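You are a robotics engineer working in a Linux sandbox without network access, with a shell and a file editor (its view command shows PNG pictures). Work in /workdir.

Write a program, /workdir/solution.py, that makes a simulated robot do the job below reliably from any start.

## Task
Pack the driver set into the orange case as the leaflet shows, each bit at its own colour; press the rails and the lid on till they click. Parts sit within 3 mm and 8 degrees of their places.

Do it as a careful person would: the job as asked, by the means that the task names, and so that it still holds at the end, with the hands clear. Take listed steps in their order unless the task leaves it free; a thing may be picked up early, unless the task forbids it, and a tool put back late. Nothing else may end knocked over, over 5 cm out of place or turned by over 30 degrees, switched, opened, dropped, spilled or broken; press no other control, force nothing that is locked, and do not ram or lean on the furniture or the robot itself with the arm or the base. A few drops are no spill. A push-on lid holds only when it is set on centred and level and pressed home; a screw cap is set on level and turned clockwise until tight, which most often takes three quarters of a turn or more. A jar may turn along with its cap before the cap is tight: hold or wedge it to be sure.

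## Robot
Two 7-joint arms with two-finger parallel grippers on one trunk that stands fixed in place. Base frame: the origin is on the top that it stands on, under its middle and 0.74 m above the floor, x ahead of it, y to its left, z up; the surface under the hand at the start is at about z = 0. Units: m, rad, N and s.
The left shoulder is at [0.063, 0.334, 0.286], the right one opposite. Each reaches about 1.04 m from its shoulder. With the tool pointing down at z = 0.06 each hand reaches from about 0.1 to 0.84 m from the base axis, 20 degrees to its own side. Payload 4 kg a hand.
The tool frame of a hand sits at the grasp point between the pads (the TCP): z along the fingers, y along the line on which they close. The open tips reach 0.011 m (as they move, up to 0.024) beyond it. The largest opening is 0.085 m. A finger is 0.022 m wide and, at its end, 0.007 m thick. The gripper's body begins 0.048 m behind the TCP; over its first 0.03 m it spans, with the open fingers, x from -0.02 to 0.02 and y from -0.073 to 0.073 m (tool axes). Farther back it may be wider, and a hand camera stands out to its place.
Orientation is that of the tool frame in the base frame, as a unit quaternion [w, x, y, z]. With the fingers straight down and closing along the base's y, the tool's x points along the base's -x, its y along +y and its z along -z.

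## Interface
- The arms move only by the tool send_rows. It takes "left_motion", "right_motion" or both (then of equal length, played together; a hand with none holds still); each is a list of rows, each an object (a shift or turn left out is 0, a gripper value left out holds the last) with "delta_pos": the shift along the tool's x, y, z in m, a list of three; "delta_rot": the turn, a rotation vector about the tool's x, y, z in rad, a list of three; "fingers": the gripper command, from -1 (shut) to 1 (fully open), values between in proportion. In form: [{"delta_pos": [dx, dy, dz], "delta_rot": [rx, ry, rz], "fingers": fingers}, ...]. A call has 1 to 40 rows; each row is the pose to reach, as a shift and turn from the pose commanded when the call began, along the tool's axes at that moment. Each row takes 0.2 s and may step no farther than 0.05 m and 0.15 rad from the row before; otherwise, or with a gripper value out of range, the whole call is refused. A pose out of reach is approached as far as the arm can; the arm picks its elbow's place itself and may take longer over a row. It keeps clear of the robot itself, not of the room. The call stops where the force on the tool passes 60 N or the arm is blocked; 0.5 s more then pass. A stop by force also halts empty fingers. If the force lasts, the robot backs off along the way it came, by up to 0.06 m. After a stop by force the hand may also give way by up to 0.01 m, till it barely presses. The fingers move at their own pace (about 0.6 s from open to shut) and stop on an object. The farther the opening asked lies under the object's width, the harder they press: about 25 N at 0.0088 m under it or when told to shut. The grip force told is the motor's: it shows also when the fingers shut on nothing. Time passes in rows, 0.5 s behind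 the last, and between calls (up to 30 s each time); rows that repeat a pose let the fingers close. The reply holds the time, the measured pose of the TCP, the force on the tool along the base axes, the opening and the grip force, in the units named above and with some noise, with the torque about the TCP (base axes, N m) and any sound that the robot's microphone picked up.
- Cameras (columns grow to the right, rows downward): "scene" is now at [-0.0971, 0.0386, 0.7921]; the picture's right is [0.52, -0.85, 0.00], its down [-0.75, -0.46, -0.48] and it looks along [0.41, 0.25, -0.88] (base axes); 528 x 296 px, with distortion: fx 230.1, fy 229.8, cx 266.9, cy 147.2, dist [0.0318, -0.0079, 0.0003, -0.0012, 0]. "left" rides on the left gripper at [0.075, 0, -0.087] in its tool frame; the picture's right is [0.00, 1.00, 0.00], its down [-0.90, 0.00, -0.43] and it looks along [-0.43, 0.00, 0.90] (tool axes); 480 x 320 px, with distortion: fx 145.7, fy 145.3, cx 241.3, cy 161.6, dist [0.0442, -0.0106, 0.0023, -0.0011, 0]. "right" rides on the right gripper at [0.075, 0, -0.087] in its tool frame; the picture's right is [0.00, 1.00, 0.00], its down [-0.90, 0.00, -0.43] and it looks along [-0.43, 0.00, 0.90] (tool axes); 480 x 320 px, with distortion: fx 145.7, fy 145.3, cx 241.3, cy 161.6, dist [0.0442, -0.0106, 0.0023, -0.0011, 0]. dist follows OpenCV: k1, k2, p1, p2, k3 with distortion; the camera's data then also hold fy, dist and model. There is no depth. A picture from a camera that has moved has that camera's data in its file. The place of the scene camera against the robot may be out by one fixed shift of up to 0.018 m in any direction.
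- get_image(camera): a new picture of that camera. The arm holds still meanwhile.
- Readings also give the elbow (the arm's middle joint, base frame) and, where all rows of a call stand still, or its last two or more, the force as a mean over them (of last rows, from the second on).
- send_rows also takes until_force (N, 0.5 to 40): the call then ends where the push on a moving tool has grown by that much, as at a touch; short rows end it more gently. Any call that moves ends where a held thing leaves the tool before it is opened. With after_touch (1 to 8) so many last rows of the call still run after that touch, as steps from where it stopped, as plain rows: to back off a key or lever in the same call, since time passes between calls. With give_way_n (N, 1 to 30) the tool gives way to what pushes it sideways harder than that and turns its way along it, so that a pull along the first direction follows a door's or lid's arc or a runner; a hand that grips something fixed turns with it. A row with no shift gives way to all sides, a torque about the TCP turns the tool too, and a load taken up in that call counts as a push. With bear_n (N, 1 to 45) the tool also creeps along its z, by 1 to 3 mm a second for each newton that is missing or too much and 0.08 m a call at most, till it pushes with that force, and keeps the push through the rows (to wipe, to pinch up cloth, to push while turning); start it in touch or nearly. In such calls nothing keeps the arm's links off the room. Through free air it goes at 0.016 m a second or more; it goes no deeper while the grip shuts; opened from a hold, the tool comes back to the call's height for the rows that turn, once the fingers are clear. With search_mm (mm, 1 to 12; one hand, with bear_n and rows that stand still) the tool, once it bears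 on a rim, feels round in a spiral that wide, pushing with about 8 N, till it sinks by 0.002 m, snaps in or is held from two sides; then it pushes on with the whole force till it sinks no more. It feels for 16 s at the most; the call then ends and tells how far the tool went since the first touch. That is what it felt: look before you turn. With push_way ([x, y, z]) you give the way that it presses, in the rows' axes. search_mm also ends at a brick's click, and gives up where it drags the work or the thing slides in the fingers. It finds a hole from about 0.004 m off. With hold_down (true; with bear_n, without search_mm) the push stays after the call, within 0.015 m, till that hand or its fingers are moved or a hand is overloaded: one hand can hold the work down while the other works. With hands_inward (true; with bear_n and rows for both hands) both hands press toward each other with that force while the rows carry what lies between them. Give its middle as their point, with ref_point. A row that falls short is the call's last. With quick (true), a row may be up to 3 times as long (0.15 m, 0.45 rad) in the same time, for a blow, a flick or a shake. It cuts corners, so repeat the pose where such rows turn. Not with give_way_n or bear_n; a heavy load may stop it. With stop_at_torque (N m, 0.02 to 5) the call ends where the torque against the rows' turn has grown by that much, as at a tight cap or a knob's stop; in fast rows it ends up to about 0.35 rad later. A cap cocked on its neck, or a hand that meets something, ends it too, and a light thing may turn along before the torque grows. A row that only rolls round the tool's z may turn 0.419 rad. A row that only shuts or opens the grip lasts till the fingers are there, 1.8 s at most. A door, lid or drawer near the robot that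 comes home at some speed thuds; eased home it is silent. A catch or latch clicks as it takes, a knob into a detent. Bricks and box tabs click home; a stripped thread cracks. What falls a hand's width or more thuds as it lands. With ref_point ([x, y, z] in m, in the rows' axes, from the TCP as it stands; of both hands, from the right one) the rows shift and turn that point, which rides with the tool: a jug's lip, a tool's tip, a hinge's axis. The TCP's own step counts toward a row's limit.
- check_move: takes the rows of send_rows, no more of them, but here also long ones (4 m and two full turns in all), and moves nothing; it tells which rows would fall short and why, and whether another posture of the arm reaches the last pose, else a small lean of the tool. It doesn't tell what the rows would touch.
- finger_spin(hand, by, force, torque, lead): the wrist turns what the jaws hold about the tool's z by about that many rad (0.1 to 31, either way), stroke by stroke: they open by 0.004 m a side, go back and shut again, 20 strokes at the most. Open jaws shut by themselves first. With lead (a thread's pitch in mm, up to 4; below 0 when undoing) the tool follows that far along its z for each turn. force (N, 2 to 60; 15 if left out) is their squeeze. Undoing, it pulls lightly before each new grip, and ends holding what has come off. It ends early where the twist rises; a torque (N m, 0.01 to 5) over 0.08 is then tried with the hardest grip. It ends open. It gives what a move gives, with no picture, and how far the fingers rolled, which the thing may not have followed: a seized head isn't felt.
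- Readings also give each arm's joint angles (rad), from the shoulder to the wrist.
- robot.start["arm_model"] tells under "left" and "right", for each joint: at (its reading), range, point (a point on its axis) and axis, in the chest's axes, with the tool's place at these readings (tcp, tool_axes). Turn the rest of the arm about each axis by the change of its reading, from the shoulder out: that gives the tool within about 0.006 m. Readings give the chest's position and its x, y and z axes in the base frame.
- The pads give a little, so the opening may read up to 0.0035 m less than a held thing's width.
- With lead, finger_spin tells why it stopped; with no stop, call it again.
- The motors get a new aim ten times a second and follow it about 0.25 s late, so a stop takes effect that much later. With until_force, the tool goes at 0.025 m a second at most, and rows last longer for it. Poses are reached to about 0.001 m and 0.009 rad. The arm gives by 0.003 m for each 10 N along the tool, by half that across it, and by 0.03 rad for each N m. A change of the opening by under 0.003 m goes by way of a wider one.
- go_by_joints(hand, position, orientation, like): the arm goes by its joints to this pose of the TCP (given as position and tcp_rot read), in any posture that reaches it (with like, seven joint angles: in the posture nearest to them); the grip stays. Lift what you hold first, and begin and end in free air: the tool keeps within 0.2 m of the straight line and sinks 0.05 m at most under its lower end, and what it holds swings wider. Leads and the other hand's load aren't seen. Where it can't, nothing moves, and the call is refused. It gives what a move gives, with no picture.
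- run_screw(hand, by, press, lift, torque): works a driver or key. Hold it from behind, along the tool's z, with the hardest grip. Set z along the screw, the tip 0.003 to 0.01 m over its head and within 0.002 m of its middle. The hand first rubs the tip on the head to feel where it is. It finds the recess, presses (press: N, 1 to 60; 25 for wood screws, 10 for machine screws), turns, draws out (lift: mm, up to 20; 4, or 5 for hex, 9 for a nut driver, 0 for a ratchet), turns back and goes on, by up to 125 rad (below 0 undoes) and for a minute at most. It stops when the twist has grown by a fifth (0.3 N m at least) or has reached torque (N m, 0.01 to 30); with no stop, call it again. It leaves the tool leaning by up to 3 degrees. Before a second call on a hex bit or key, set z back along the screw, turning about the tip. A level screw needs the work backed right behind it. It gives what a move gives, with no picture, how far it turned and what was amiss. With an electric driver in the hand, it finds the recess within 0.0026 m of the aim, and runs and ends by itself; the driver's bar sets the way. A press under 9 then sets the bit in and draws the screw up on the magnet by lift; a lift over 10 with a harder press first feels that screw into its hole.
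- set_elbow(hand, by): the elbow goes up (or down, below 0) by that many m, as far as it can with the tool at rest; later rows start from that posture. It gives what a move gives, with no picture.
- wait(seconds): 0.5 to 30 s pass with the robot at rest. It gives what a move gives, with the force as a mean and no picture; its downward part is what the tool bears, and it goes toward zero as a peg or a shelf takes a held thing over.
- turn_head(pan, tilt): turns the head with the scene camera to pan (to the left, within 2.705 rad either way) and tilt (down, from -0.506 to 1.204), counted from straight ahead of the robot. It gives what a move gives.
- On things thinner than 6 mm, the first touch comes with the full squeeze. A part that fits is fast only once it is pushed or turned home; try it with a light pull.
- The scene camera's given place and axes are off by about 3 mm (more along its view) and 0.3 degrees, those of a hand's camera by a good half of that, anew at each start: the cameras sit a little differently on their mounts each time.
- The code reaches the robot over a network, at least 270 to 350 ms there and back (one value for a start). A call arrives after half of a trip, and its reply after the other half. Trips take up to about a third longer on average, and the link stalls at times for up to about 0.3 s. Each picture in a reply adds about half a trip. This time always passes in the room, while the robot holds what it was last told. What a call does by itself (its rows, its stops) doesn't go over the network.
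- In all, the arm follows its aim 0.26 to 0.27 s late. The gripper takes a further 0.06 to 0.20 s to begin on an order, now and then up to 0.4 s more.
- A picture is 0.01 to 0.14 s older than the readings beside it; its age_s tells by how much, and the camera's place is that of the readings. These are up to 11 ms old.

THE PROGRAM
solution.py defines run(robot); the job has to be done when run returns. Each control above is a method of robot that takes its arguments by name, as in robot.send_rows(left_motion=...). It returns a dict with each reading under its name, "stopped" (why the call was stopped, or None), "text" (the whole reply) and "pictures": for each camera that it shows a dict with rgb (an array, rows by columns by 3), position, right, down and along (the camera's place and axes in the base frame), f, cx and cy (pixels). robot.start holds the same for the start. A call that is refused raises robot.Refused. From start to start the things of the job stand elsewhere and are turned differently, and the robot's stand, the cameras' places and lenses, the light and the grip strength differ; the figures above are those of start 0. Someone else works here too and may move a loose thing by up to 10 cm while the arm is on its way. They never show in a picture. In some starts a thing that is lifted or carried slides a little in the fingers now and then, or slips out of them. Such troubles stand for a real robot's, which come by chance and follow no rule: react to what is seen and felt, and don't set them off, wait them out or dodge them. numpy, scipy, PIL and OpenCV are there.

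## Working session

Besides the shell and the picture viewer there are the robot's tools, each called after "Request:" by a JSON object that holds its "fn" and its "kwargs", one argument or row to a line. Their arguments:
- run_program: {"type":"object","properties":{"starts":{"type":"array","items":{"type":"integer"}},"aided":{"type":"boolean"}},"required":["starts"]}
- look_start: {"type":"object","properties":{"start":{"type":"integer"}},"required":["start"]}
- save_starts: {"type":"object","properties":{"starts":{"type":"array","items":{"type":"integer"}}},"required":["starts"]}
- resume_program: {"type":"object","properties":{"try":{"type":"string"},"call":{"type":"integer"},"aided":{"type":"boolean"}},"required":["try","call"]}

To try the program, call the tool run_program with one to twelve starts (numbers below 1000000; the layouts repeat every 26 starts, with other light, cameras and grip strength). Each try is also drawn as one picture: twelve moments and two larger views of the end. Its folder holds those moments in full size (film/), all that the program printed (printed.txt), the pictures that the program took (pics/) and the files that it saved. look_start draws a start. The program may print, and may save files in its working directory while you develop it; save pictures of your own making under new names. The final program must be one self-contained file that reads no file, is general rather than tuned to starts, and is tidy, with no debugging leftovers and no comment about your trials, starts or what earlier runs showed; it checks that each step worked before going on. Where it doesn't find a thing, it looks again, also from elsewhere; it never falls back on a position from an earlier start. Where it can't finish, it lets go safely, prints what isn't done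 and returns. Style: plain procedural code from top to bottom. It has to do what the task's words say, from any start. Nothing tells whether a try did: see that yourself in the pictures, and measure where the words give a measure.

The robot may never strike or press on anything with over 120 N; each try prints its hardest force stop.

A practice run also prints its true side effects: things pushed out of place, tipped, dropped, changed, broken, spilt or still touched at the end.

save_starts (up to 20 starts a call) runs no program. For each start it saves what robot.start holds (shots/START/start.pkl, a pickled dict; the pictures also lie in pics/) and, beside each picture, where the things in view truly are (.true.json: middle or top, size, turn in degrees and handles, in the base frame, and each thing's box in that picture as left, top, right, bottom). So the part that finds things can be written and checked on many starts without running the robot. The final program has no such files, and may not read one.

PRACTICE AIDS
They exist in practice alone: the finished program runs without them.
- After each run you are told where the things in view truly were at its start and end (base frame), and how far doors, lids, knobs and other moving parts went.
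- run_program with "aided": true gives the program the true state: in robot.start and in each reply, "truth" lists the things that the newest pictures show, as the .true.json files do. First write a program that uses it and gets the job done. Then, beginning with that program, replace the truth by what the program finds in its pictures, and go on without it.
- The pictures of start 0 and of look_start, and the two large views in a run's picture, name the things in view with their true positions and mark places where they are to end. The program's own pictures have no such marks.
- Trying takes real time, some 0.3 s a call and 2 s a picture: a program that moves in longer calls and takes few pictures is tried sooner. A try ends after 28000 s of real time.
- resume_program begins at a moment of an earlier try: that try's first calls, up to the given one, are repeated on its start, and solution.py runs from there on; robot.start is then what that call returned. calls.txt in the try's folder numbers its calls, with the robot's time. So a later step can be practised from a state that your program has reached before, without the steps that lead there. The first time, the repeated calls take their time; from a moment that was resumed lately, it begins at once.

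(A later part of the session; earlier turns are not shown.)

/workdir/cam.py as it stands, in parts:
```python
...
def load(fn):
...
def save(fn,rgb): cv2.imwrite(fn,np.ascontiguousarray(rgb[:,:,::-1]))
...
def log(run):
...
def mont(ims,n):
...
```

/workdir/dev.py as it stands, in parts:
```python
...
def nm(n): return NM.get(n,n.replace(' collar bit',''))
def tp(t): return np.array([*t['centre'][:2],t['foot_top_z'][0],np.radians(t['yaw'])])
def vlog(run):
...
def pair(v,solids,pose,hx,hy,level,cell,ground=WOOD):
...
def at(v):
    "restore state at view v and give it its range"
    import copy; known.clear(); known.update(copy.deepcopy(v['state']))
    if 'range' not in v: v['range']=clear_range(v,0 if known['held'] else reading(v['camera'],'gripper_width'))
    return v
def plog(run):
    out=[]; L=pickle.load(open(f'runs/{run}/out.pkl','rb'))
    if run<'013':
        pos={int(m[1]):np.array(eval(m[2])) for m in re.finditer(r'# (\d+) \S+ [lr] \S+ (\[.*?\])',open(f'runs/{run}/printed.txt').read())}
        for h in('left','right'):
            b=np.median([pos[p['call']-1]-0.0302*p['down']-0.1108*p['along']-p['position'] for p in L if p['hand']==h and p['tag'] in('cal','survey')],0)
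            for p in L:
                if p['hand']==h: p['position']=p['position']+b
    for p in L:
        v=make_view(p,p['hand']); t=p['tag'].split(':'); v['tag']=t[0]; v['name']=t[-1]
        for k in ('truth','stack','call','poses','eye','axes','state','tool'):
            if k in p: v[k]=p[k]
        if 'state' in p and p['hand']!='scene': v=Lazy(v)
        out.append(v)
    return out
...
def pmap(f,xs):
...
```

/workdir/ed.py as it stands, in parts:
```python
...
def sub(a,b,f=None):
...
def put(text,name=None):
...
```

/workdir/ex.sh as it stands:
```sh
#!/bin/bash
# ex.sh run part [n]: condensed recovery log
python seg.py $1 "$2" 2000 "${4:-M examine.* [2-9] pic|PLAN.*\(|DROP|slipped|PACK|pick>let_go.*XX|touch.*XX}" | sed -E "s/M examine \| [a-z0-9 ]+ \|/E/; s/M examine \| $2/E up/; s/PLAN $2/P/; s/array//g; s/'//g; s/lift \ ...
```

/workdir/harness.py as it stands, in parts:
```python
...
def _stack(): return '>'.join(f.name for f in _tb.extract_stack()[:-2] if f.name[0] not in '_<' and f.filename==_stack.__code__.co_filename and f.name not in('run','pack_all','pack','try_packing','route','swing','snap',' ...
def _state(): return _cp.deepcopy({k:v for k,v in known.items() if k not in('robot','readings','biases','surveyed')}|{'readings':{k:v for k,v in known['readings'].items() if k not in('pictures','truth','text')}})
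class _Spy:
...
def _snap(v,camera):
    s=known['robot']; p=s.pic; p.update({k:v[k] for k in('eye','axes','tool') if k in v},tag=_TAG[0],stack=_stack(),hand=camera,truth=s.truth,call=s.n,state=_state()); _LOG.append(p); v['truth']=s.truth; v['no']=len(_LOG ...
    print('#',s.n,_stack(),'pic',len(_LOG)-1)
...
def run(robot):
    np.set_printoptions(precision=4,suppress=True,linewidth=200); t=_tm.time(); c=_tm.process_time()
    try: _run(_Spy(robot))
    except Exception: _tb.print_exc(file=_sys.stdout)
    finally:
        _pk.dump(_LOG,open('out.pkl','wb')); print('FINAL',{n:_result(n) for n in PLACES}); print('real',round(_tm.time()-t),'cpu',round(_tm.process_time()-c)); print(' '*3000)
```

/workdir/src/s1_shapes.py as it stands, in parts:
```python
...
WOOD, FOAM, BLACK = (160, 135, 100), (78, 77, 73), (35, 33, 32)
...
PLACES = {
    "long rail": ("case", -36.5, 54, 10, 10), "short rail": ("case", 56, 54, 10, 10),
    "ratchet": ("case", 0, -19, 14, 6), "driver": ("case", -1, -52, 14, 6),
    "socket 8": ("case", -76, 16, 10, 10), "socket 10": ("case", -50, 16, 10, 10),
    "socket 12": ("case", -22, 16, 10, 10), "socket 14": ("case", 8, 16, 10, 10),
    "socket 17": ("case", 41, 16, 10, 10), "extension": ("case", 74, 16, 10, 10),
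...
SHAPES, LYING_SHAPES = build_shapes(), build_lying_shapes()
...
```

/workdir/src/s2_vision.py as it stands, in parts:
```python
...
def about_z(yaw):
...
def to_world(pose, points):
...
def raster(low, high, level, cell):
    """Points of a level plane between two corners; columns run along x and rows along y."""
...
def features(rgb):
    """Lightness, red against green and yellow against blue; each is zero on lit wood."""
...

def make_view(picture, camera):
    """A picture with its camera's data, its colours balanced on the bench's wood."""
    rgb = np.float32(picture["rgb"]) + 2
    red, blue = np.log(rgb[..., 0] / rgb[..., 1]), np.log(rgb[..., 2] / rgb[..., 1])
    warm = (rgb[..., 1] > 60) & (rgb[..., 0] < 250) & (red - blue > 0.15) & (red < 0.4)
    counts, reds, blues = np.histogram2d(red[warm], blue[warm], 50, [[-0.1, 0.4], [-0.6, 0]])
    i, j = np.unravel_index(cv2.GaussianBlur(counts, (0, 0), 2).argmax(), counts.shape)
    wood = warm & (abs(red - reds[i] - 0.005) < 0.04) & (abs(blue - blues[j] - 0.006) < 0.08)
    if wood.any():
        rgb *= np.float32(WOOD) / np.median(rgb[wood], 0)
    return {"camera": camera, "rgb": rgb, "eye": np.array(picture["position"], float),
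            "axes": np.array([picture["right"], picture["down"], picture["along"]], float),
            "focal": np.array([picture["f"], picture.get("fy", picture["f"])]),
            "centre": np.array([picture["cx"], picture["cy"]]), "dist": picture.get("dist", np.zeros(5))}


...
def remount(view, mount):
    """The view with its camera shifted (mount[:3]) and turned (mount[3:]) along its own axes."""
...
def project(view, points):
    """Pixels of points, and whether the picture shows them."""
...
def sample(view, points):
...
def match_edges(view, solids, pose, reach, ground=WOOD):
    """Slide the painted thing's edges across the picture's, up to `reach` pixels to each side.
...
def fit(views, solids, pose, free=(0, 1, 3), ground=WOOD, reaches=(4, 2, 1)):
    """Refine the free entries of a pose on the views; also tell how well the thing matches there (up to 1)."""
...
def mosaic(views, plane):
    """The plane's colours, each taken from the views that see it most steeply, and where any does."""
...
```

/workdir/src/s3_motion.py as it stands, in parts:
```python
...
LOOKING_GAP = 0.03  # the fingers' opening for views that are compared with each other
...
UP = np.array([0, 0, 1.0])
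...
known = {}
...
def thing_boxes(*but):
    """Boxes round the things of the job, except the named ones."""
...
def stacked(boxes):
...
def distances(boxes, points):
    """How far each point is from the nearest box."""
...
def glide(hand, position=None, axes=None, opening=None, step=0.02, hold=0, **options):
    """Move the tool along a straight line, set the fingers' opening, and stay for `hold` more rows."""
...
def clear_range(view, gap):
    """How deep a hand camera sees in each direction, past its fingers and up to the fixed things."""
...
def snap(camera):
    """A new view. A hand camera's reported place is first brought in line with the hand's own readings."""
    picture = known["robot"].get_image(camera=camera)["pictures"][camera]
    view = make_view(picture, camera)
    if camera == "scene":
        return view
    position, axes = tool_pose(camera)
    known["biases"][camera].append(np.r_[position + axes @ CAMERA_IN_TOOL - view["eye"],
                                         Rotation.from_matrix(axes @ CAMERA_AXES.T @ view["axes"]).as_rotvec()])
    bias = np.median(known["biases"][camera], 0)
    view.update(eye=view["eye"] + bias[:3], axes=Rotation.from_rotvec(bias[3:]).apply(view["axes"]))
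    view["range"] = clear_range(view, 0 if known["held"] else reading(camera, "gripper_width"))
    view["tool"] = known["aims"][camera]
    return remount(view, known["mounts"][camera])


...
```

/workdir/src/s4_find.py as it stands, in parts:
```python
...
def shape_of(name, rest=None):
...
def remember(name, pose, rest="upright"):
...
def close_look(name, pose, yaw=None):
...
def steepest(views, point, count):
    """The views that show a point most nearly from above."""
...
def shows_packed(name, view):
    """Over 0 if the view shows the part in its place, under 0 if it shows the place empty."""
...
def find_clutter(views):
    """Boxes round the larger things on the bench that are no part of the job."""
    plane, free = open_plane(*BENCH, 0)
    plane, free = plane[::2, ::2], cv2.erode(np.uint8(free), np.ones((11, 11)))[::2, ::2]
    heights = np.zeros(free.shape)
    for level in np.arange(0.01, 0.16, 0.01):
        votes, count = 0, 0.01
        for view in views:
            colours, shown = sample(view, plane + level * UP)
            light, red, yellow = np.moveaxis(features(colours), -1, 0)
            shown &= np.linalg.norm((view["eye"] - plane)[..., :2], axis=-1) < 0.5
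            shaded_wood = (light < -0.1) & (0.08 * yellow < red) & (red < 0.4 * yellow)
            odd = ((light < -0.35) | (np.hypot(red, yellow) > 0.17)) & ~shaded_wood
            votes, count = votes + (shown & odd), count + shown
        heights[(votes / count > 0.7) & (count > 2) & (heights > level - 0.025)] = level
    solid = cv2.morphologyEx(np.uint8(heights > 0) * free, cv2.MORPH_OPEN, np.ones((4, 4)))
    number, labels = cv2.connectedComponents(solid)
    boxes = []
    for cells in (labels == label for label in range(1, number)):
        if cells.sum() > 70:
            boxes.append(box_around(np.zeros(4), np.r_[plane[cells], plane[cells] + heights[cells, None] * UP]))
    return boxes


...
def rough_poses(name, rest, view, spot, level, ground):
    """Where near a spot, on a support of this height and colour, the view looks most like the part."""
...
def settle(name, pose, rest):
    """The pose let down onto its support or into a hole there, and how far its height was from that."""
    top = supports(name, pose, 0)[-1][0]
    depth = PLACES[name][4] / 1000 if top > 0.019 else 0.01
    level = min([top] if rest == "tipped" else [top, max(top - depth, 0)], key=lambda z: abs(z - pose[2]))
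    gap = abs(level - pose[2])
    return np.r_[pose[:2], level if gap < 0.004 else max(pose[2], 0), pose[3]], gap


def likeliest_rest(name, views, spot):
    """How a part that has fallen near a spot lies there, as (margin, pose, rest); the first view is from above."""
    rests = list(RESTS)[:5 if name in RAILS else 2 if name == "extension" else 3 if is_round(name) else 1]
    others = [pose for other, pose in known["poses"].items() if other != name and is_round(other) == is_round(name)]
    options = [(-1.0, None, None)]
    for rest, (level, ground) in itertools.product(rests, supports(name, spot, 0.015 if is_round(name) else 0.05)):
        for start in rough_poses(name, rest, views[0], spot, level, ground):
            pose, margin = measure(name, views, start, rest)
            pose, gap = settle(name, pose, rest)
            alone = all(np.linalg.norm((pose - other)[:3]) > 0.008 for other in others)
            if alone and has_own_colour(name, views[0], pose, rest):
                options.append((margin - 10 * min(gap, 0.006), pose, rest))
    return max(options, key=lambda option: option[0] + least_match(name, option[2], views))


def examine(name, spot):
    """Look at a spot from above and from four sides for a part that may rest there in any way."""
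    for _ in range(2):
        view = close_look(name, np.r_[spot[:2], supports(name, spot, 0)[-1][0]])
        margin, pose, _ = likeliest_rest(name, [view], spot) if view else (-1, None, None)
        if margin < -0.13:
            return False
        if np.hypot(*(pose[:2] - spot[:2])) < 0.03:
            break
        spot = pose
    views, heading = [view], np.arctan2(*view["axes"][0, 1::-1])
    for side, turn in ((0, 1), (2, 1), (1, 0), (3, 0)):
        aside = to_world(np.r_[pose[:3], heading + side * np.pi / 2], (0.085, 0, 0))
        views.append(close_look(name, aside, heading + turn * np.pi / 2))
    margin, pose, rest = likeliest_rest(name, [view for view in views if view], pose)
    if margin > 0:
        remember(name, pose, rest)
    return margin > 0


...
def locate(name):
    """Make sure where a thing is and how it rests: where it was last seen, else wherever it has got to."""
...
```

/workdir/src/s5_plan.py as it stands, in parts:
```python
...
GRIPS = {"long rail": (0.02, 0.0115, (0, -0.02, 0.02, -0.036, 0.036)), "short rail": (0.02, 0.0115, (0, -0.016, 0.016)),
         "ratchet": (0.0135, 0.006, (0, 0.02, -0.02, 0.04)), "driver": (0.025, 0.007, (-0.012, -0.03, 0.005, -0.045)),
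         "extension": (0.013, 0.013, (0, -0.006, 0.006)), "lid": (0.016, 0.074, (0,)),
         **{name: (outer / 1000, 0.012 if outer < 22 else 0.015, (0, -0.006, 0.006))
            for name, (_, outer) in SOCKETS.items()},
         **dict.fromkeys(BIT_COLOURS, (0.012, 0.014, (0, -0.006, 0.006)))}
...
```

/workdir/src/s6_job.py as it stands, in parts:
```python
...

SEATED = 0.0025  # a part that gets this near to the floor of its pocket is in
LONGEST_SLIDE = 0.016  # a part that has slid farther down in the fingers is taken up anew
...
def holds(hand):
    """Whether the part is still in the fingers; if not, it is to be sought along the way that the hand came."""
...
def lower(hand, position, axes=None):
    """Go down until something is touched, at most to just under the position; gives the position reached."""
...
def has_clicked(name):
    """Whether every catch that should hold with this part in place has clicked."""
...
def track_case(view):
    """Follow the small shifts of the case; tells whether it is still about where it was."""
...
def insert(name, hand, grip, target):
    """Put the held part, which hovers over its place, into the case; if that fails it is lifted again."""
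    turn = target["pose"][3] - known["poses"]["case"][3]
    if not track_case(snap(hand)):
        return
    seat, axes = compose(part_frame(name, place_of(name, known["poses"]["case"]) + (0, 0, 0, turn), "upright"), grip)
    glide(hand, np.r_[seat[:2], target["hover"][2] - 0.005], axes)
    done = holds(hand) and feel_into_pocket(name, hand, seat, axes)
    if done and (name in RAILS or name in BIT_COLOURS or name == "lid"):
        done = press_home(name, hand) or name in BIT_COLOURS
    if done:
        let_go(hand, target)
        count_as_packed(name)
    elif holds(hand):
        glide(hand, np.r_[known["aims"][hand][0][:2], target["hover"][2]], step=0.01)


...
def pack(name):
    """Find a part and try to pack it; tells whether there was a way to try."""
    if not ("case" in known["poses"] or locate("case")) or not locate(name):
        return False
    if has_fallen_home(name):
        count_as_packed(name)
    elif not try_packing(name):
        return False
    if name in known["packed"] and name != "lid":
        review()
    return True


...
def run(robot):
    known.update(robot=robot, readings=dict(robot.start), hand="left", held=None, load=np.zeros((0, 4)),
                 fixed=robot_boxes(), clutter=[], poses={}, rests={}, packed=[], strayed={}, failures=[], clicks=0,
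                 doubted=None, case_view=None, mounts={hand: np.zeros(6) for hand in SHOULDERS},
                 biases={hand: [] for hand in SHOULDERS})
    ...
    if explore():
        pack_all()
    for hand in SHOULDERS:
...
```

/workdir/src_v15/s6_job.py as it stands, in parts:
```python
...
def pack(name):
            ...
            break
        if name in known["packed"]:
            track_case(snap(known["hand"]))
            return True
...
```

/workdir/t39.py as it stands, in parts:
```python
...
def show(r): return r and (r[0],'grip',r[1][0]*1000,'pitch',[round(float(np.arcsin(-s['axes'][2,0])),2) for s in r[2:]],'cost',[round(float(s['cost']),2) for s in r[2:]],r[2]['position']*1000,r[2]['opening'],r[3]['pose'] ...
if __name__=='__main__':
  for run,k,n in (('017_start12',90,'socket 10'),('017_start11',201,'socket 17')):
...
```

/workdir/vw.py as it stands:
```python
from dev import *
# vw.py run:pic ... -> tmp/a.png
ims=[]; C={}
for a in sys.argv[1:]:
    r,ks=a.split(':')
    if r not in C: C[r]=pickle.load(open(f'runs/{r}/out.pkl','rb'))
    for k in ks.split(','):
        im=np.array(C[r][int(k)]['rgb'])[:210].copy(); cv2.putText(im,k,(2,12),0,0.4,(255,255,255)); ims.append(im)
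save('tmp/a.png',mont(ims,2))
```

View /workdir/tmp/a.png

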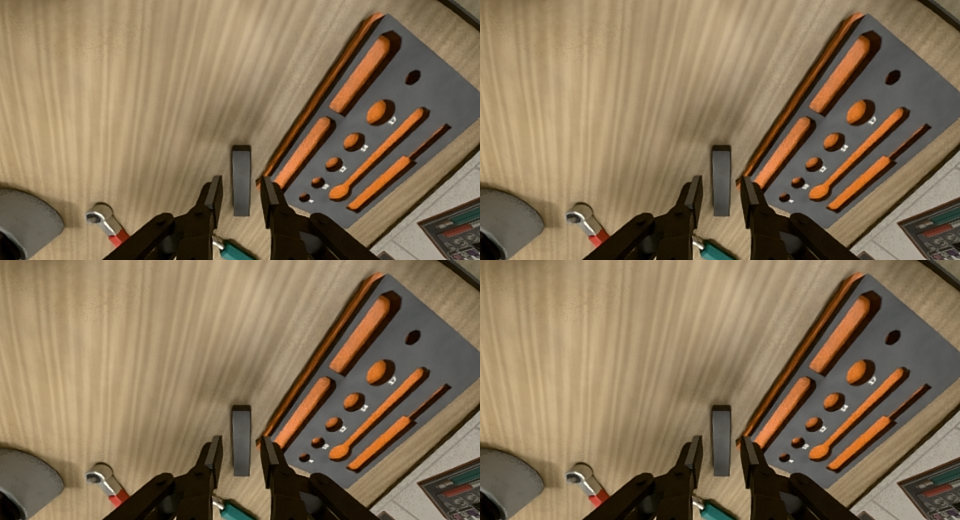

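```bash
cd /workdir; python - <<'E'
import cv2,glob,numpy as np,json
fs=sorted(glob.glob('runs/018_start52/pics/*_left.json')); sel=[]
for f in fs:
    j=json.load(open(f)); p=np.array(j['position'])
    if np.hypot(p[0]-0.35,p[1]+0.26)<0.16: sel.append((f,p.round(2),np.round(j['along'],2)))
print(len(sel)); [print(s) for s in sel[:12]]
out=[]
for f,p,a in sel:
    if all(np.linalg.norm(p-q)>0.04 for _,q in out): out.append((f,p))
ims=[cv2.imread(f.replace('json','png'))[:260] for f,_ in out[:4]]; print([f[-14:] for f,_ in out[:4]])
cv2.imwrite('tmp/a.png',np.vstack([np.hstack(ims[:2]),np.hstack(ims[2:4])]))
E
grep -c . runs/018_start52/printed.txt; head -c 600 runs/018_start52/printed.txt
```

```text
34
('runs/018_start52/pics/192_left.json', array([ 0.26, -0.32,  0.16]), array([ 0.75,  0.43, -0.5 ]))
('runs/018_start52/pics/196_left.json', array([ 0.35, -0.27,  0.19]), array([ 0.37,  0.22, -0.9 ]))
('runs/018_start52/pics/199_left.json', array([ 0.33, -0.18,  0.19]), array([-0.37, -0.22, -0.9 ]))
('runs/018_start52/pics/214_left.json', array([ 0.29, -0.31,  0.19]), array([-0.21,  0.37, -0.9 ]))
('runs/018_start52/pics/216_left.json', array([ 0.44, -0.23,  0.19]), array([-0.21,  0.37, -0.9 ]))
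('runs/018_start52/pics/219_left.json', array([ 0.36, -0.26,  0.24]), array([ 0.14,  0.08, -0.99]))
('runs/018_start52/pics/224_left.json', array([ 0.37, -0.25,  0.19]), array([-0.37, -0.21, -0.9 ]))
('runs/018_start52/pics/247_left.json', array([ 0.36, -0.26,  0.24]), array([ 0.14,  0.08, -0.99]))
('runs/018_start52/pics/251_left.json', array([ 0.37, -0.25,  0.19]), array([-0.37, -0.21, -0.9 ]))
('runs/018_start52/pics/277_left.json', array([ 0.26, -0.32,  0.16]), array([ 0.75,  0.43, -0.5 ]))
('runs/018_start52/pics/282_left.json', array([ 0.35, -0.27,  0.19]), array([ 0.37,  0.22, -0.9 ]))
('runs/018_start52/pics/284_left.json', array([ 0.33, -0.18,  0.19]), array([-0.37, -0.22, -0.9 ]))
['/192_left.json', '/196_left.json', '/199_left.json', '/214_left.json']
564
# 1 explore>glide l 1.3 [0.4816, 0.2539, 0.3797] [0.5, 0.0, 0.2] 0.03 
# 2 explore>glide r 2.6 [0.3686, -0.0761, 0.3804] [-0.3, 0.6, -0.8] 0.0297 
# 3 explore>park l 7.2 [0.3658, 0.5678, 0.3288] [0.6, -0.4, 0.3] 0.03 
# 4 explore>park l 12.0 [0.06, 0.68, 0.32] [0.6, -0.4, -0.2] 0.03 
# 5 explore>park r 16.5 [0.4009, -0.4893, 0.3492] [0.6, -0.2, -0.5] 0.0297 
# 6 explore>park r 21.0 [0.0598, -0.6803, 0.3198] [-0.2, -0.6, 0.0] 0.0297 
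# 7 explore r 22.8 [0.0602, -0.6802, 0.3198] [-0.1, -0.4, 0.6] 0.0297 
# 8 explore pic 0
# 9 explore r 25.0 [0.0602, -0.6802, 0.3198] [0.0, -0.2, -0.4] 0.0297 
# 1
```

View /workdir/tmp/a.png

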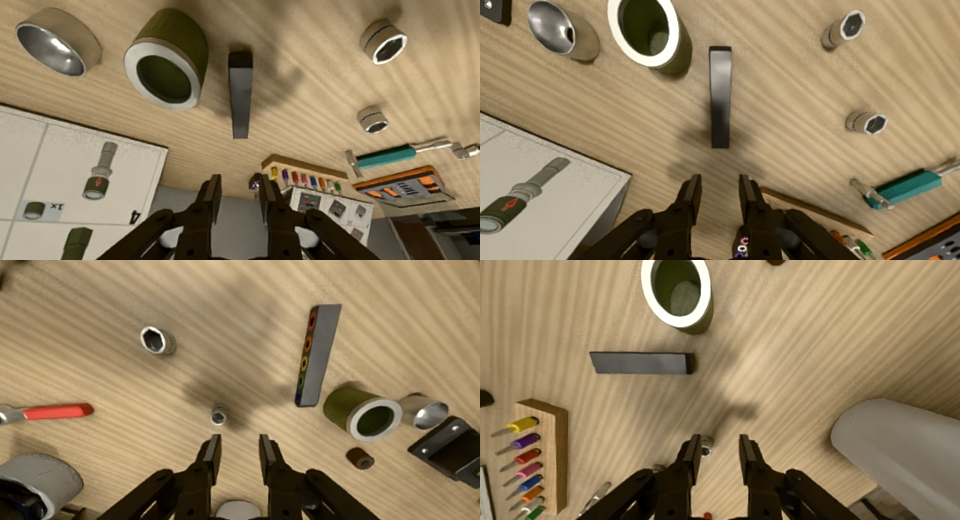

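```bash
cd /workdir; export OMP_NUM_THREADS=1; cat > mk40.py <<'E'
from dev import *
import os
for r in sorted(glob.glob('runs/01[4-8]*/out.pkl')):
    run=r.split('/')[1]; fn='tmp/sv_%s.pkl'%run
    if os.path.exists(fn): continue
    V=plog(run); S=[v for v in V if v['stack'].startswith('explore>survey')]; T={}
    for v in S: T.update(v['truth'])
    st=next(v for v in V if v['stack'].startswith(('locate','pick','insert')) )['state']
    import copy; known.clear(); known.update(copy.deepcopy(st))
    S=[remount({k:v[k] for k in('camera','rgb','eye','axes','focal','centre','dist')},known['mounts'][v['camera']]) for v in S]
    for v in S: v['range']=np.float32(clear_range(v,0.03)); v['rgb']=np.float16(v['rgb'])
    pickle.dump((S,st,T),open(fn,'wb'))
E
python mk40.py; cat > t40.py <<'E'
from dev import *
def load(fn):
    S,st,T=pickle.load(open(fn,'rb')); known.clear(); known.update(st)
    for v in S: v['rgb']=np.float32(v['rgb'])
    return S,T
def one(fn):
    S,T=load(fn); t0=time.time(); B=find_clutter(S); dt=time.time()-t0; out=[]; used=set()
    for n,t in T.items():
        if n in SHAPES or 'leaflet' in n or not(-0.7<t['centre'][1]<0.76 and 0<t['centre'][0]<0.76): continue
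        top=np.r_[t['centre'][:2],t['foot_top_z'][1]]; r=min(t['size'][:2])/2; pts=top+r*np.array([(1,0,0),(-1,0,0),(0,1,0),(0,-1,0)])
        d=distances(stacked(B),pts).max() if B else 1
        for i,b in enumerate(B):
            if distances(stacked([b]),top[None]*(1,1,0))[0]<0.05: used.add(i)
        if d>0.012 and top[2]>0.028: out.append('%s y%.2f h%d d%d'%(n.split()[-1],top[1],1000*top[2],min(99,1000*d)))
    fp=['FP %s %s'%(b[0][:2],2*b[2]) for i,b in enumerate(B) if i not in used]
    return fn[11:-4].replace('start','')+' '+'; '.join(out+fp)
if __name__=='__main__':
    F=sorted(glob.glob('tmp/sv_*')); print('\n'.join(pmap(one,F[::int(sys.argv[1])])))
    if len(sys.argv)>2: S,T=load(F[1]); print({n:np.int32(1000*np.array(t['size'])).tolist() for n,t in T.items() if n not in SHAPES})
E
python t40.py 2 x
```

```text
1 
10 head y-0.33 h55 d99; FP [ 0.45 -0.67] [0.1  0.05 0.09]
15 body y-0.58 h124 d34
17 
2 body y-0.63 h124 d60
3 body y-0.63 h124 d14
9 
12 
18 
5 body y-0.63 h124 d99
7 head y-0.33 h55 d99; FP [ 0.45 -0.67] [0.09 0.05 0.07]
12 
6 body y-0.63 h124 d26
54 body y-0.63 h124 d36
60 body y-0.63 h124 d69
62 body y-0.53 h124 d13; head y-0.33 h55 d99; FP [ 0.45 -0.67] [0.09 0.05 0.08]
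{'long torch body': [48, 48, 116], 'burnt lamp module': [26, 26, 24], 'reflector': [38, 38, 28], 'torch head': [49, 49, 55], 'leaflet': [420, 193, 265], 'red scrap tray': [110, 85, 22]}
```

```bash
cd /workdir; export OMP_NUM_THREADS=1; cat > t41.py <<'E'
from t40 import *
rows=[]
for fn in ('015_start10','016_start5'):
    S,T=load('tmp/sv_%s.pkl'%fn)
    plane=raster((0.15,-0.72),(0.6,-0.2),0,0.002); ims=[u8(mosaic(S,plane)[0])]
    for level in (0.01,0.04):
        votes,count=0,0.01
        for view in S:
            colours, shown = sample(view, plane + level * UP)
            light, red, yellow = np.moveaxis(features(colours), -1, 0)
            shown &= np.linalg.norm((view["eye"] - plane)[..., :2], axis=-1) < 0.5
            shaded_wood = (light < -0.1) & (0.08 * yellow < red) & (red < 0.4 * yellow)
            odd = ((light < -0.35) | (np.hypot(red, yellow) > 0.17)) & ~shaded_wood
            votes, count = votes + (shown & odd), count + shown
        r=votes/count; ims.append(u8(np.dstack([r*255,(r>0.7)*255,count*25])))
    rows+=ims; print({n:t['centre'] for n,t in T.items() if n not in SHAPES})
save('tmp/a.png',mont(rows,3))
E
python t41.py
```

```text
{'long torch body': [0.37, -0.534, 0.066], 'burnt lamp module': [0.29, -0.414, 0.012], 'reflector': [0.38, -0.414, 0.014], 'torch head': [0.34, -0.334, 0.028], 'leaflet': [0.624, 0.201, 0.133], 'red scrap tray': [0.445, -0.719, 0.011]}
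{'burnt lamp module': [0.29, -0.514, 0.012], 'torch head': [0.34, -0.434, 0.028], 'long torch body': [0.37, -0.634, 0.066], 'reflector': [0.38, -0.514, 0.014], 'leaflet': [0.621, 0.168, 0.133]}
```

View /workdir/tmp/a.png

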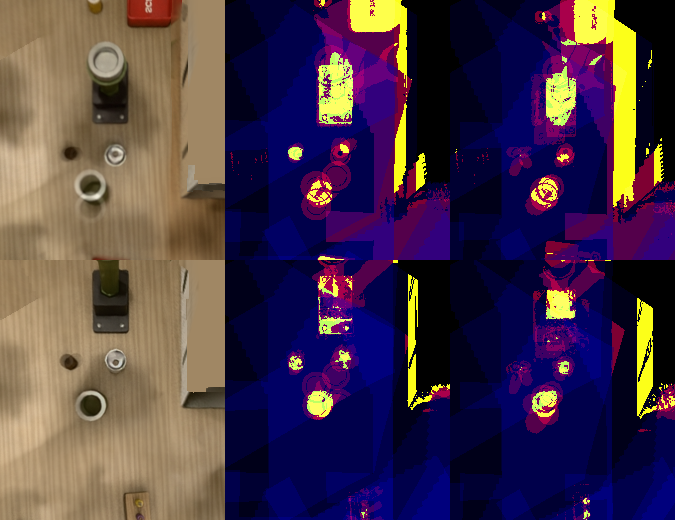

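```bash
cd /workdir; export OMP_NUM_THREADS=1; python - <<'E'
from ed import *
sub('''    """Boxes round the larger things on the bench that are no part of the job."""''','''    """Boxes round the things on the bench that are no part of the job."""''')
sub('''    solid = cv2.morphologyEx(np.uint8(heights > 0) * free, cv2.MORPH_OPEN, np.ones((4, 4)))
    number, labels = cv2.connectedComponents(solid)''','''    solid = cv2.morphologyEx(np.uint8(heights > 0), cv2.MORPH_CLOSE, np.ones((3, 3)))
    number, labels = cv2.connectedComponents(cv2.morphologyEx(solid * free, cv2.MORPH_OPEN, np.ones((3, 3))))''')
sub('cells.sum() > 70','cells.sum() > 25')
E
python t40.py 1 | grep -v -E '^[0-9]+ $' | sed -E 's/FP \[ 0.4[45] -0.6[67]\] \[[^]]*\]/tray/; s/  */ /g; s/0\././g' | cut -c1-200
```

```text
0 tray
10 FP [ .45 -.68] [.1 .05 .09]; FP [ .5 -.55] [.01 .04 .04]
14 tray
15 body y-.58 h124 d24
16 tray
19 body y-.63 h124 d14
2 body y-.63 h124 d24
3 body y-.63 h124 d14
9 FP [ .34 -.61] [.02 .02 .03]
13 body y-.68 h124 d67; FP [.42 .32] [.11 .12 .13]
4 FP [.45 .1 ] [.01 .03 .05]
5 body y-.63 h124 d29
6 body y-.63 h124 d14
7 tray
5 body y-.63 h124 d35
6 body y-.63 h124 d14
53 FP [.71 .56] [.03 .06 .06]
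54 body y-.63 h124 d14
59 tray
60 body y-.63 h124 d14
61 body y-.43 h124 d13; FP [ .34 -.61] [.02 .02 .03]
62 body y-.53 h124 d13; tray
76 tray; FP [ .49 -.61] [.02 .04 .02]; FP [ .5 -.54] [.01 .07 .04]
```

```bash
cd /workdir; export OMP_NUM_THREADS=1; grep -h EXPLORED runs/016_start13/printed.txt runs/016_start4/printed.txt | cut -c1-300; cat > t41.py <<'E'
from t40 import *
ims=[]
for fn,c in (('016_start13',(.42,.32)),('016_start4',(.45,.1))):
    S,T=load('tmp/sv_%s.pkl'%fn); c=np.r_[c,0.02]
    for v in steepest(S,c,2):
        im=u8(v['rgb'])[:200].copy(); cv2.circle(im,tuple(int(x) for x in project(v,c)[0]),9,(255,0,0)); ims.append(im)
save('tmp/a.png',mont(ims,2))
E
python t41.py
```

```text
EXPLORED True missing set() off {} clutter [[0.32, -0.64, 0.06, 0.06, 0.06], [0.29, -0.48, 0.04, 0.04, 0.1], [0.43, 0.32, 0.09, 0.12, 0.11]]
EXPLORED True missing set() off {} clutter [[0.29, -0.58, 0.04, 0.05, 0.09]]
```

View /workdir/tmp/a.png

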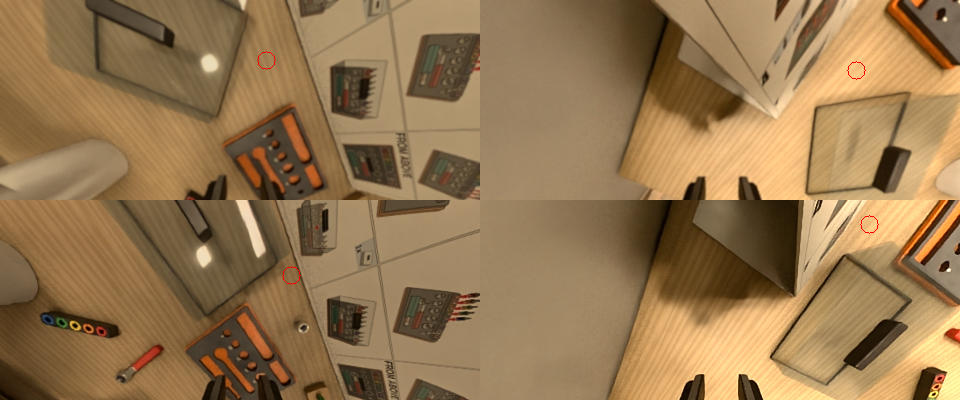

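```bash
cd /workdir; export OMP_NUM_THREADS=1; cat > t42.py <<'E'
from dev import *
for run in ('016_start13','016_start4','018_start54'):
    L=pickle.load(open(f'runs/{run}/out.pkl','rb')); st=next(p for p in L if p['stack'].startswith('locate'))['state']; known.clear(); known.update(st); B=stacked(known['fixed']+thing_boxes()+known['clutter'])
    out=[]
    for p in L[:120]:
        if p['hand']!='left': continue
        v=make_view(p,'left'); v['eye'],v['axes']=p['eye'],p['axes']; raw=np.float32(p['rgb'])+2; g=v['rgb'][100,100]/raw[100,100]
        known['fixed']=st['fixed']+thing_boxes(); v['range']=clear_range(v,0); known['fixed']=st['fixed']
        pl=raster(v['eye'][:2]-0.25,v['eye'][:2]+0.25,0,0.01); c,s=sample({**v,'rgb':raw},pl); s&=(distances(B,pl.reshape(-1,3)).reshape(s.shape)>0.02)&(pl[...,0]>0)
        m=np.median(c[s],0); e=np.array(WOOD)/g; out.append((np.log(m[0]/m[1]),np.log(m[2]/m[1]),m[1],np.log(e[0]/e[1]),np.log(e[2]/e[1]),e[1]/m[1]))
    out=np.array(out); print(run,len(out)); print(np.percentile(out,[0,10,50,90,100],axis=0).T)
E
python t42.py
```

```text
016_start13 16
[[  0.18   0.19   0.19   0.21   0.21]
 [ -0.36  -0.32  -0.29  -0.26  -0.25]
 [104.78 114.91 135.69 148.49 159.25]
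 [  0.09   0.1    0.18   0.21   0.21]
 [ -0.32  -0.31  -0.28  -0.13  -0.12]
 [  0.77   0.9    1.     1.09   1.11]]
016_start4 51
[[  0.17   0.21   0.23   0.29   0.38]
 [ -0.34  -0.33  -0.31  -0.26  -0.22]
 [ 98.91 114.58 145.96 173.69 183.14]
 [  0.15   0.22   0.23   0.24   0.24]
 [ -0.35  -0.34  -0.33  -0.31  -0.2 ]
 [  0.75   0.88   0.99   1.27   1.36]]
018_start54 13
[[  0.24   0.24   0.25   0.26   0.27]
 [ -0.36  -0.35  -0.33  -0.3   -0.3 ]
 [102.86 116.42 138.88 148.99 161.21]
 [  0.17   0.24   0.25   0.26   0.26]
 [ -0.34  -0.34  -0.33  -0.3   -0.22]
 [  0.75   0.93   0.97   1.03   1.19]]
```

```bash
cd /workdir; export OMP_NUM_THREADS=1; python - <<'E'
from ed import *
sub('''def make_view(picture, camera):
    """A picture with its camera's data, its colours balanced on the bench's wood."""''','''def make_view(picture, camera, hues):
    """A picture with its camera's data, balanced on the bench's wood: the commonest hue in the camera's tally."""''')
sub('''    i, j = np.unravel_index(cv2.GaussianBlur(counts, (0, 0), 2).argmax(), counts.shape)''','''    hues += counts
    i, j = np.unravel_index(cv2.GaussianBlur(hues, (0, 0), 2).argmax(), hues.shape)''')
sub('make_view(picture, camera)\n','make_view(picture, camera, known["hues"].setdefault(camera, np.zeros((50, 50))))\n')
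sub('doubted=None, case_view=None,','doubted=None, case_view=None, hues={}, unfound=[],')
sub('"driver": (0.025, 0.007,','"driver": (0.025, 0.0045,')
s=open('dev.py').read()
s=s.replace("    for p in L:\n        v=make_view(p,p['hand']); t=p['tag'].split(':'); v['tag']=t[0]; v['name']=t[-1]","    H={h:np.zeros((50,50)) for h in('left','right','scene')}\n    for p in L:\n        v=make_view(p,p['hand'],H[p['hand']]); t=p['tag'].split(':'); v['tag']=t[0]; v['name']=t[-1]")
s=s.replace("out=[]; L=pickle.load(open(f'runs/{run}/out.pkl','rb'))","out=[]; L=rawlog(run)")
s=s.replace("def plog(run):","""def rawlog(run):
    f=open(f'runs/{run}/out.pkl','rb'); L=[]
    while True:
        try: x=pickle.load(f)
        except Exception: return L
        if isinstance(x,list): return x
        L.append(x)
def plog(run):""").replace("known.update(copy.deepcopy(v['state']))","known.update(copy.deepcopy(v['state'])); known.setdefault('unfound',[])")
open('dev.py','w').write(s)
s=open('harness.py').read()
s=s.replace("('robot','readings','biases','surveyed')","('robot','readings','biases','surveyed','case_view','hues')").replace("_LOG.append(p); v['truth']","_LOG.append(0); f=open('out.pkl','ab'); _pk.dump(p,f); f.close(); v['truth']").replace("_pk.dump(_LOG,open('out.pkl','wb')); ","").replace("'cpu',round(_tm.process_time()-c))","'cpu',round(_tm.process_time()-c),'MB',__import__('resource').getrusage(0).ru_maxrss//1024)")
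open('harness.py','w').write(s)
s=open('vw.py').read().replace("pickle.load(open(f'runs/{r}/out.pkl','rb'))","rawlog(r)"); open('vw.py','w').write(s)
E
python seg.py 018_start76 lid 200 'lower|press|slip|left the|M pick|M insert|M inspect|PLAN|pop' | cut -c1-110 | awk 'NR<9 || NR>30'; cat > t43.py <<'E'
from dev import *
V=plog('018_start62'); ims=[]; n='long rail'
W=[at(V[k]) for k in range(47,52)]; pose=np.array([.4,.38,0,5.236]); sol=shape_of(n,'tipped')
print([round(float(fit([v],sol,pose)[1]),2) for v in W],fit(W,sol,pose,(0,1,2,3)),[match_edges(v,sol,pose,1)['share'].round(2) for v in W])
for v in W: ims.append(pair(v,sol,pose,0.1,0.1,0.05,0.0011))
save('tmp/a.png',mont(ims,5))
E
python t43.py
```

```text
PLAN lid ('left' 'pitch' [-.0 -.0] 'cost' [.0 .0] 'lift' [.04 .1] array([.2709 .5333 . 1.6066]) array([.3474 .
M pick>still_there | lid pic 150 score .33 shift .8 err -.9 -.6 .0 18.0 tilt 0
606 carry>travel l 1527.3 [.2708 .533 .1783] [-.1 -.5 -.3] .0 stopped (left hand): the held thing left the too
The lid has slipped out of the fingers.
PLAN lid ('left' 'pitch' [-.0 -.0] 'cost' [.0 .0] 'lift' [.04 .1] array([.2746 .531 . 1.6827]) array([.3474 .2
M pick>still_there | lid pic 156 score .41 shift .2 err -.6 -.0 .0 -179.5 tilt 0
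M insert>track_case | case pic 157 score .48 shift .4 err -.3 .2 -.0 .4 tilt 0
629 F>lower l 1602.9 [.3473 .2775 .1178] [-.8 .3 -2.7] .0158 touch
679 F>lower l 1692.0 [.3489 .2781 .117] [-.9 -.6 -1.9] .0158 touch
681 F>lower l 1694.9 [.3487 .2758 .1212] [-1.6 .8 -2.0] .0158 touch
683 F>lower l 1697.9 [.3459 .279 .126] [-.4 .4 -1.4] .0158 touch
685 F>lower l 1701.2 [.3485 .2807 .1258] [-.1 -.5 -2.0] .0158 touch
689 set_down>lower l 1714.2 [.2746 .5305 .1063] [.0 .7 -3.3] .0158 touch
PLAN lid ('left' 'pitch' [-.0 -.0] 'cost' [.0 .0] 'lift' [.04 .1] array([.2743 .5311 . 4.829 ]) array([.3476 .
M pick>still_there | lid pic 164 score .38 shift .7 err -1.1 .7 .0 -.1 tilt 0
M insert>track_case | case pic 165 score .49 shift .6 err .1 .7 -.0 .5 tilt 0
714 F>lower l 1795.5 [.3486 .2796 .1154] [.4 .4 -.4] .0162 touch
717 F>lower l 180.7 [.3426 .2797 .1235] [-.8 .0 -2.2] .0162 touch
718 insert>press_home l 1803.1 [.3479 .2801 .1129] [4.6 2.4 16.3] .0162 heard: snap
720 insert>let_go l 1808.5 [.3427 .2804 .202] [.5 -.3 -1.1] .0204 heard: pop
[0.53, 0.56, 0.53, 0.49, 0.53] (array([0.4 , 0.38, 0.  , 5.22]), np.float32(0.48642966)) [np.float64(1.0), np.float64(1.0), np.float64(1.0), np.float64(1.0), np.float64(1.0)]
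```

View /workdir/tmp/a.png

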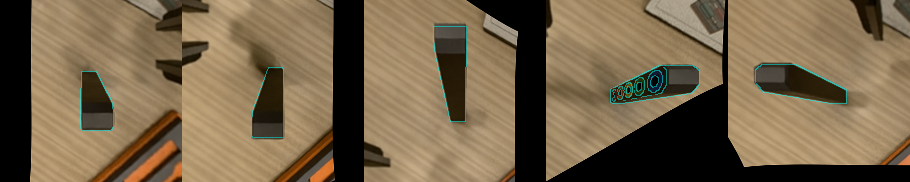

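```bash
cd /workdir; cat > pk.py <<'E'
import glob,re,sys,numpy as np
for f in sorted(glob.glob('runs/%s*/printed.txt'%sys.argv[1])):
    cur=None; T=[]; errs=[]; ins=''
    def flush():
        if len(T)>=int(sys.argv[2]):
            c,s=np.cos(yaw),np.sin(yaw); R=np.array([[c,-s,0],[s,c,0],[0,0,1]])
            print(f.split('/')[1][9:],cur,'p',pitch,errs,' '.join('%.1f,%.1f:%.1f%s'%(*((t-aim*(1,1,0))@R*1000),h) for t,h in T).replace('-0.','-.').replace(' 0.',' .').replace(',0.',',.'))
    for l in open(f):
        m=re.match(r"PLAN (.*?) \(.*'pitch', \[\S+ (\S+)\].*array\(\[(.*?)\]\)",l)
        if m or l.startswith('PACK'): flush(); T=[]
        if m: cur=m[1]; pitch=m[2]; yaw=float(m[3].split(',')[3]); errs=[ins]
        m=re.match(r'M (\S+) .*err (\S+ \S+) \S+ (\S+)',l)
        if m and m[1].endswith('inspect'): ins=m[2]+' '+m[3]
        if m and m[1]=='insert>track_case': errs.append(m[2]+' '+m[3])
        m=re.match(r'# (\d+) (\S+) [lr] \S+ (\[.*?\])',l)
        if m and m[2]=='insert>glide' and not T: aim=np.array(eval(m[3]))
        if m and 'pocket>lower' in m[2]: T.append((np.array(eval(m[3])),'S' if 'snap' in l else ''))
E
python pk.py 018 3 | cut -c1-520
```

```text
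52 ratchet p -0.0 ['-0.6 1.0 -0.4', '-0.6 0.3 -0.2'] -.7,-.3:48.8 -.5,5.8:49.8 -.7,-.5:48.3 .0,-.4:49.2 -1.3,.2:44.2
53 yellow p -0.0 ['0.1 -1.1 -0.0', '-0.2 0.4 0.2'] 0.1,.1:69.5 -.1,5.2:69.6 -.1,-.6:69.8 -1.2,-.8:69.0 1.1,-.5:69.7 -1.6,-.2:59.9 -.2,-.7:69.6 -.5,.4:69.6 .9,-1.3:69.7 1.1,.4:69.7 -.5,-2.0:70.0 -1.5,-.5:68.1 2.0,-.2:69.7 -1.2,1.1:69.6 -2.5,-.6:57.5
54 short rail p -0.3 ['0.0 -0.1 0.1', '-0.5 -0.4 -0.4'] -.1,-.2:56.5 .2,-6.2:58.3 .2,.2:48.6S
54 yellow p -0.0 ['-0.5 -0.6 0.0', '-0.5 -0.3 -0.3'] -.9,.1:70.2 -.2,-6.4:70.2 .2,.4:58.2
55 socket 10 p -0.0 ['-0.1 -0.2 -0.0', '-0.3 -0.6 0.3'] -.5,-1.0:54.9 -.3,-6.5:56.0 .3,-1.0:56.1 -1.2,-.6:46.1
55 yellow p -0.0 ['-0.6 -0.7 -0.0', '-0.4 -0.1 0.3'] -.1,.4:68.0 .2,6.4:69.4 .1,.2:68.3 .6,.4:68.9 -.9,.3:57.4
59 long rail p 0.3 ['-0.2 -0.3 -0.2', '-0.2 -0.3 0.6'] -.1,.2:57.0 -.9,-5.2:58.1 -1.0,-.1:56.6 -.6,.2:56.4 -1.4,.3:57.2 -2.1,-1.0:57.5 1.7,-.4:57.8 -.3,.3:48.0S
59 ratchet p -0.0 ['1.1 0.3 -0.1', '-0.5 0.0 0.6'] 0.6,1.3:48.7 1.5,6.8:50.6 1.1,.7:48.9 .1,.9:44.5
59 socket 12 p -0.0 ['-0.2 -0.5 0.0', '-0.1 0.1 0.5'] -.5,.1:55.8 -.2,5.2:56.5 .4,-.1:46.5
59 yellow p -0.0 ['0.1 -0.2 -0.0', '-0.7 0.0 0.6'] 1.0,.2:68.8 .6,6.4:70.1 2.4,.9:69.9 .4,.7:58.1
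61 short rail p 0.3 ['-0.3 -0.3 0.3', '0.9 -0.2 -0.2'] 0.6,.5:57.3 .4,-5.9:57.9 .2,.3:48.2S
61 socket 8 p -0.0 ['-0.0 -0.5 0.0', '0.3 -0.6 -0.1'] -.6,.1:55.1 -.4,6.5:56.1 .3,.4:55.1 -.8,.5:46.1
61 socket 14 p 0.3 ['0.2 0.5 -0.0', '0.4 -0.4 -0.0'] -.8,-.2:59.6 .5,5.4:60.0 .3,-.8:59.8 -.8,-.2:59.1 1.0,-.5:59.9 -.6,.1:59.5 1.0,-.4:60.1 -.9,-1.2:59.8 1.4,.4:59.9 .3,-.2:60.1 .8,-2.0:59.7 -2.1,-.7:50.1
66 long rail p -0.0 ['0.5 0.2 -0.1', '0.6 0.2 0.5'] 0.1,.5:54.6 -.1,-6.2:55.8 -.1,.5:55.1 -1.3,-.4:55.4 .0,.0:55.0 .9,-.0:45.8S
66 short rail p -0.0 ['-0.4 0.1 0.2', '0.6 0.1 0.3'] -.1,.8:54.3 .5,-5.6:55.2 .2,.2:53.6 .9,.3:45.4S
66 extension p -0.0 ['-0.3 0.4 0.0', '0.0 0.7 0.3'] -.3,.5:55.9 -.1,6.2:57.1 -.6,.4:55.8 -.4,.4:55.8 .9,.2:57.1 .6,-.7:56.9 -.3,.6:56.2 -.9,.3:56.0 1.5,.6:57.2 -1.1,.2:56.0 .0,1.0:50.4 -.5,-.8:57.3 1.8,-.7:57.3 -2.3,-.2:57.0 1.5,1.6:57.0 -1.4,1.0:56.5 2.2,.2:56.7 -.3,1.1:47.9
76 long rail p -0.0 ['-0.1 0.2 0.3', '-0.1 -0.1 0.2'] -.2,.9:54.2 -.6,-5.9:55.7 -1.4,-.6:55.4 .2,1.1:45.8S
76 extension p -0.0 ['0.2 0.3 0.0', '-0.2 1.1 0.5'] 0.6,.3:57.5 .5,6.4:57.6 -.4,.4:49.5
76 orange p -0.0 ['0.1 -0.2 -0.0', '-0.5 0.0 0.6'] 0.4,-1.1:70.9 -.1,-6.6:70.7 .5,.5:69.7 -.6,.0:70.6 -.7,-.4:70.8 -.7,-.4:70.7 1.0,-.0:58.7
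76 lid p -0.0 ['-0.1 0.1 0.0', '-0.3 0.2 0.4'] -.3,.0:117.8 .7,6.0:118.1 .9,-.6:116.0 .8,-.7:116.1 1.2,-.0:116.0 .4,-.7:116.4 .2,-.7:116.5 1.4,-.7:116.2 -.1,-.7:116.6 1.8,-.0:118.0 -.5,-1.4:117.0 .6,-.2:116.4 -1.0,-.6:117.3 2.0,-.7:115.9 .6,.5:116.8 1.3,-2.2:116.6 -.3,-.6:117.3 -1.2,.4:123.4 2.4,-.9:125.4 2.8,.2:125.4 -2.9,-1.0:123.6 1.0,.7:116.6 -.2,.7:117.1 .3,-1.6:117.0 -2.0,-1.4:121.2 1.2,1.4:126.0 2.9,-1.2:125.8
```

```bash
cd /workdir; export OMP_NUM_THREADS=1; python - <<'E'
from ed import *
put('''
def feel_into_pocket(name, hand, seat, axes, depth):
    """Lower the held part into its pocket; where it meets the rim, try where the pocket is likeliest now.

    A part that has slid down in the fingers also stops early; a touch beside the pocket now and then tells that.
    """
    inward = -np.sign(PLACES[name][2] or 1) * about_z(known["poses"]["case"][3])[:, 1]
    shifts = raster((-0.005, -0.005), (0.0051, 0.0051), 0, 0.0002)
    belief = prior = (1 + ((shifts @ axes / (0.001, 0.0007, 0.001)) ** 2).sum(-1)) ** -2
    aim, rim = seat, seat[2] + depth
    for count in range(32):
        touch = lower(hand, aim)
        if not holds(hand) or touch[2] > seat[2] + depth + LONGEST_SLIDE:
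            break
        if touch[2] < rim - SEATED * depth:
            return True
        belief = belief * (1 - 0.95 / (1 + (np.linalg.norm((seat + shifts - touch)[..., :2], axis=-1) / 0.0007) ** 4))
        if touch[2] > rim + 0.0015:
            belief, rim = prior, touch[2]
        if count % 7 == 0:
            aim, clear = seat + max(0.006, 0.3 * GRIPS[name][0]) * inward, touch[2] + depth + 0.002
        else:
            aim, clear = seat + shifts.reshape(-1, 3)[cv2.GaussianBlur(belief, (0, 0), 2.5).argmax()], rim
        if touch[2] < clear - 0.002:
            glide(hand, np.r_[touch[:2], clear], step=0.005)
        glide(hand, np.r_[aim[:2], clear + 0.005], step=0.004)
    return False
''')
sub('''SEATED = 0.0025  # a part that gets this near to the floor of its pocket is in''','''SEATED = 0.6  # a part is in once it has sunk by this share of its pocket's depth''')
sub('''    done = holds(hand) and feel_into_pocket(name, hand, seat, axes)''','''    depth = PLACES[name][4] / 1000
    short = max(depth - GRIPS[name][1], 0)  # by this much the fingertips meet the foam before the part is down
    done = holds(hand) and feel_into_pocket(name, hand, seat + short * UP, axes, depth - short)''')
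sub('''        for start in rough_poses(name, rest, views[0], spot, level, ground):
''','''        last = [known["poses"][name]] if name in known["poses"] and rest == known["rests"][name] else []
        for start in last + rough_poses(name, rest, views[0], spot, level, ground):
''')
sub('''    if margin > 0:
        remember(name, pose, rest)
    return margin > 0
''','''    found = margin > -0.1 * (name in known["unfound"])  # a part not found before may lie aslant and match less well
    if found:
        remember(name, pose, rest)
    return found
''')
put('''
def missing_parts():
    """The packed parts that three views of the case in a row miss in their places."""
    glide(known["hand"], opening=LOOKING_GAP)
    missing = list(known["packed"])
    for aside in (0, 0.06, -0.06):
        view = close_look("case", to_world(known["poses"]["case"], (0, aside, 0)))
        if view and aside == 0:
            known["case_view"] = view
        if not view or not track_case(view):
            return []
        missing = [name for name in missing if shows_packed(name, view) < 0.03]
        if not missing:
            break
    return missing


def review():
    """Check what has been packed: by sight while the case is open, the lid by its catches."""
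    closed = "lid" in known["packed"]
    for name in ["lid"] * (not has_clicked("lid")) if closed else missing_parts():
        print(f"The {name} is not in its place.")
        known["packed"].remove(name)
        known["strayed"][name] = known["poses"][name][:3]
''','review')
sub('''    if name in known["packed"] and name != "lid":
        review()''','''    if name in known["packed"]:
        review()''')
sub('''or not locate(name):
        return False''','''or not locate(name):
        known["unfound"].append(name)
        return False''')
E
./ex.sh 018_start59 blue 22 | sed 's/cost \[[^]]*\]//' | cut -c1-130
```

```text
P (left pitch [-.0 -.0]   ([.4747 .0186 .008 4.7166]) ([.4173 .2575 .02 4.9308]) upright upright)
DROP blue share .14 at [.4678 .0528 .1264]
The blue has slipped out of the fingers.
E tipped 5 pic 142 margin .36 [.4683 .0436 .018 5.0109] err .3 1.6 -.0 tilt 90
P (left pitch [-.0 -.0]   ([.4683 .0436 .018 5.0109]) ([.34 . . 4.7124]) tipped tipped)
E tipped 5 pic 148 margin .35 [.3411 .0001 . 4.7197] err .1 1.1 -.0 tilt 90
P (left pitch [.6 -.97]   ([.3411 .0001 . 4.7197]) ([.34 . . 4.1888]) tipped upright)
E tipped 5 pic 154 margin .36 [.3508 .0149 . 4.1362] err .8 .9 -.0 tilt 90
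P (left pitch [-.96 .61]   ([.3508 .0149 . 4.1362]) ([ .34 -.1 . 3.6652]) tipped upright)
E tipped 5 pic 160 margin .30 [ .353 -.0946 . 3.629 ] err 1.0 .4 -.0 tilt 90
P (left pitch [-.78 .79]   ([ .353 -.0946 . 3.629 ]) ([ .34 -.1 . 4.1888]) tipped upright)
E up 5 pic 166 margin .16 [ .3409 -.1 .004 . ] err -.1 -.0 4.0 tilt 0
P (left pitch [-.0 -.0]   ([ .3409 -.1 .004 1.8326]) ([.4173 .2575 .02 8.0724]) upright upright)
The blue has slipped out of the fingers.
E tipped 5 pic 174 margin .31 [.4336 .0598 . 4.3987] err .6 1.8 -.0 tilt 90
P (right pitch [-.0 -.0]   ([.4336 .0598 . 4.3987]) ([ .34 -.1 . 3.1416]) tipped tipped)
E tipped 5 pic 180 margin .34 [ .3421 -.0999 . 3.1446] err 1.1 .1 -.0 tilt 90
P (right pitch [-.78 .79]   ([ .3421 -.0999 . 3.1446]) ([.34 . . 2.0944]) tipped upright)
E up 5 pic 186 margin .25 [ .3402 -.0001 . . ] err .2 -.1 .0 tilt 0
P (right pitch [-.0 -.0]   ([ .3402 -.0001 . 6.0214]) ([.4173 .2575 .02 4.9308]) upright upright)
PACK blue | True -.3 -.5 .0 yaw 0 tilt 0 clicks 2 t 2037.5 call 769
```

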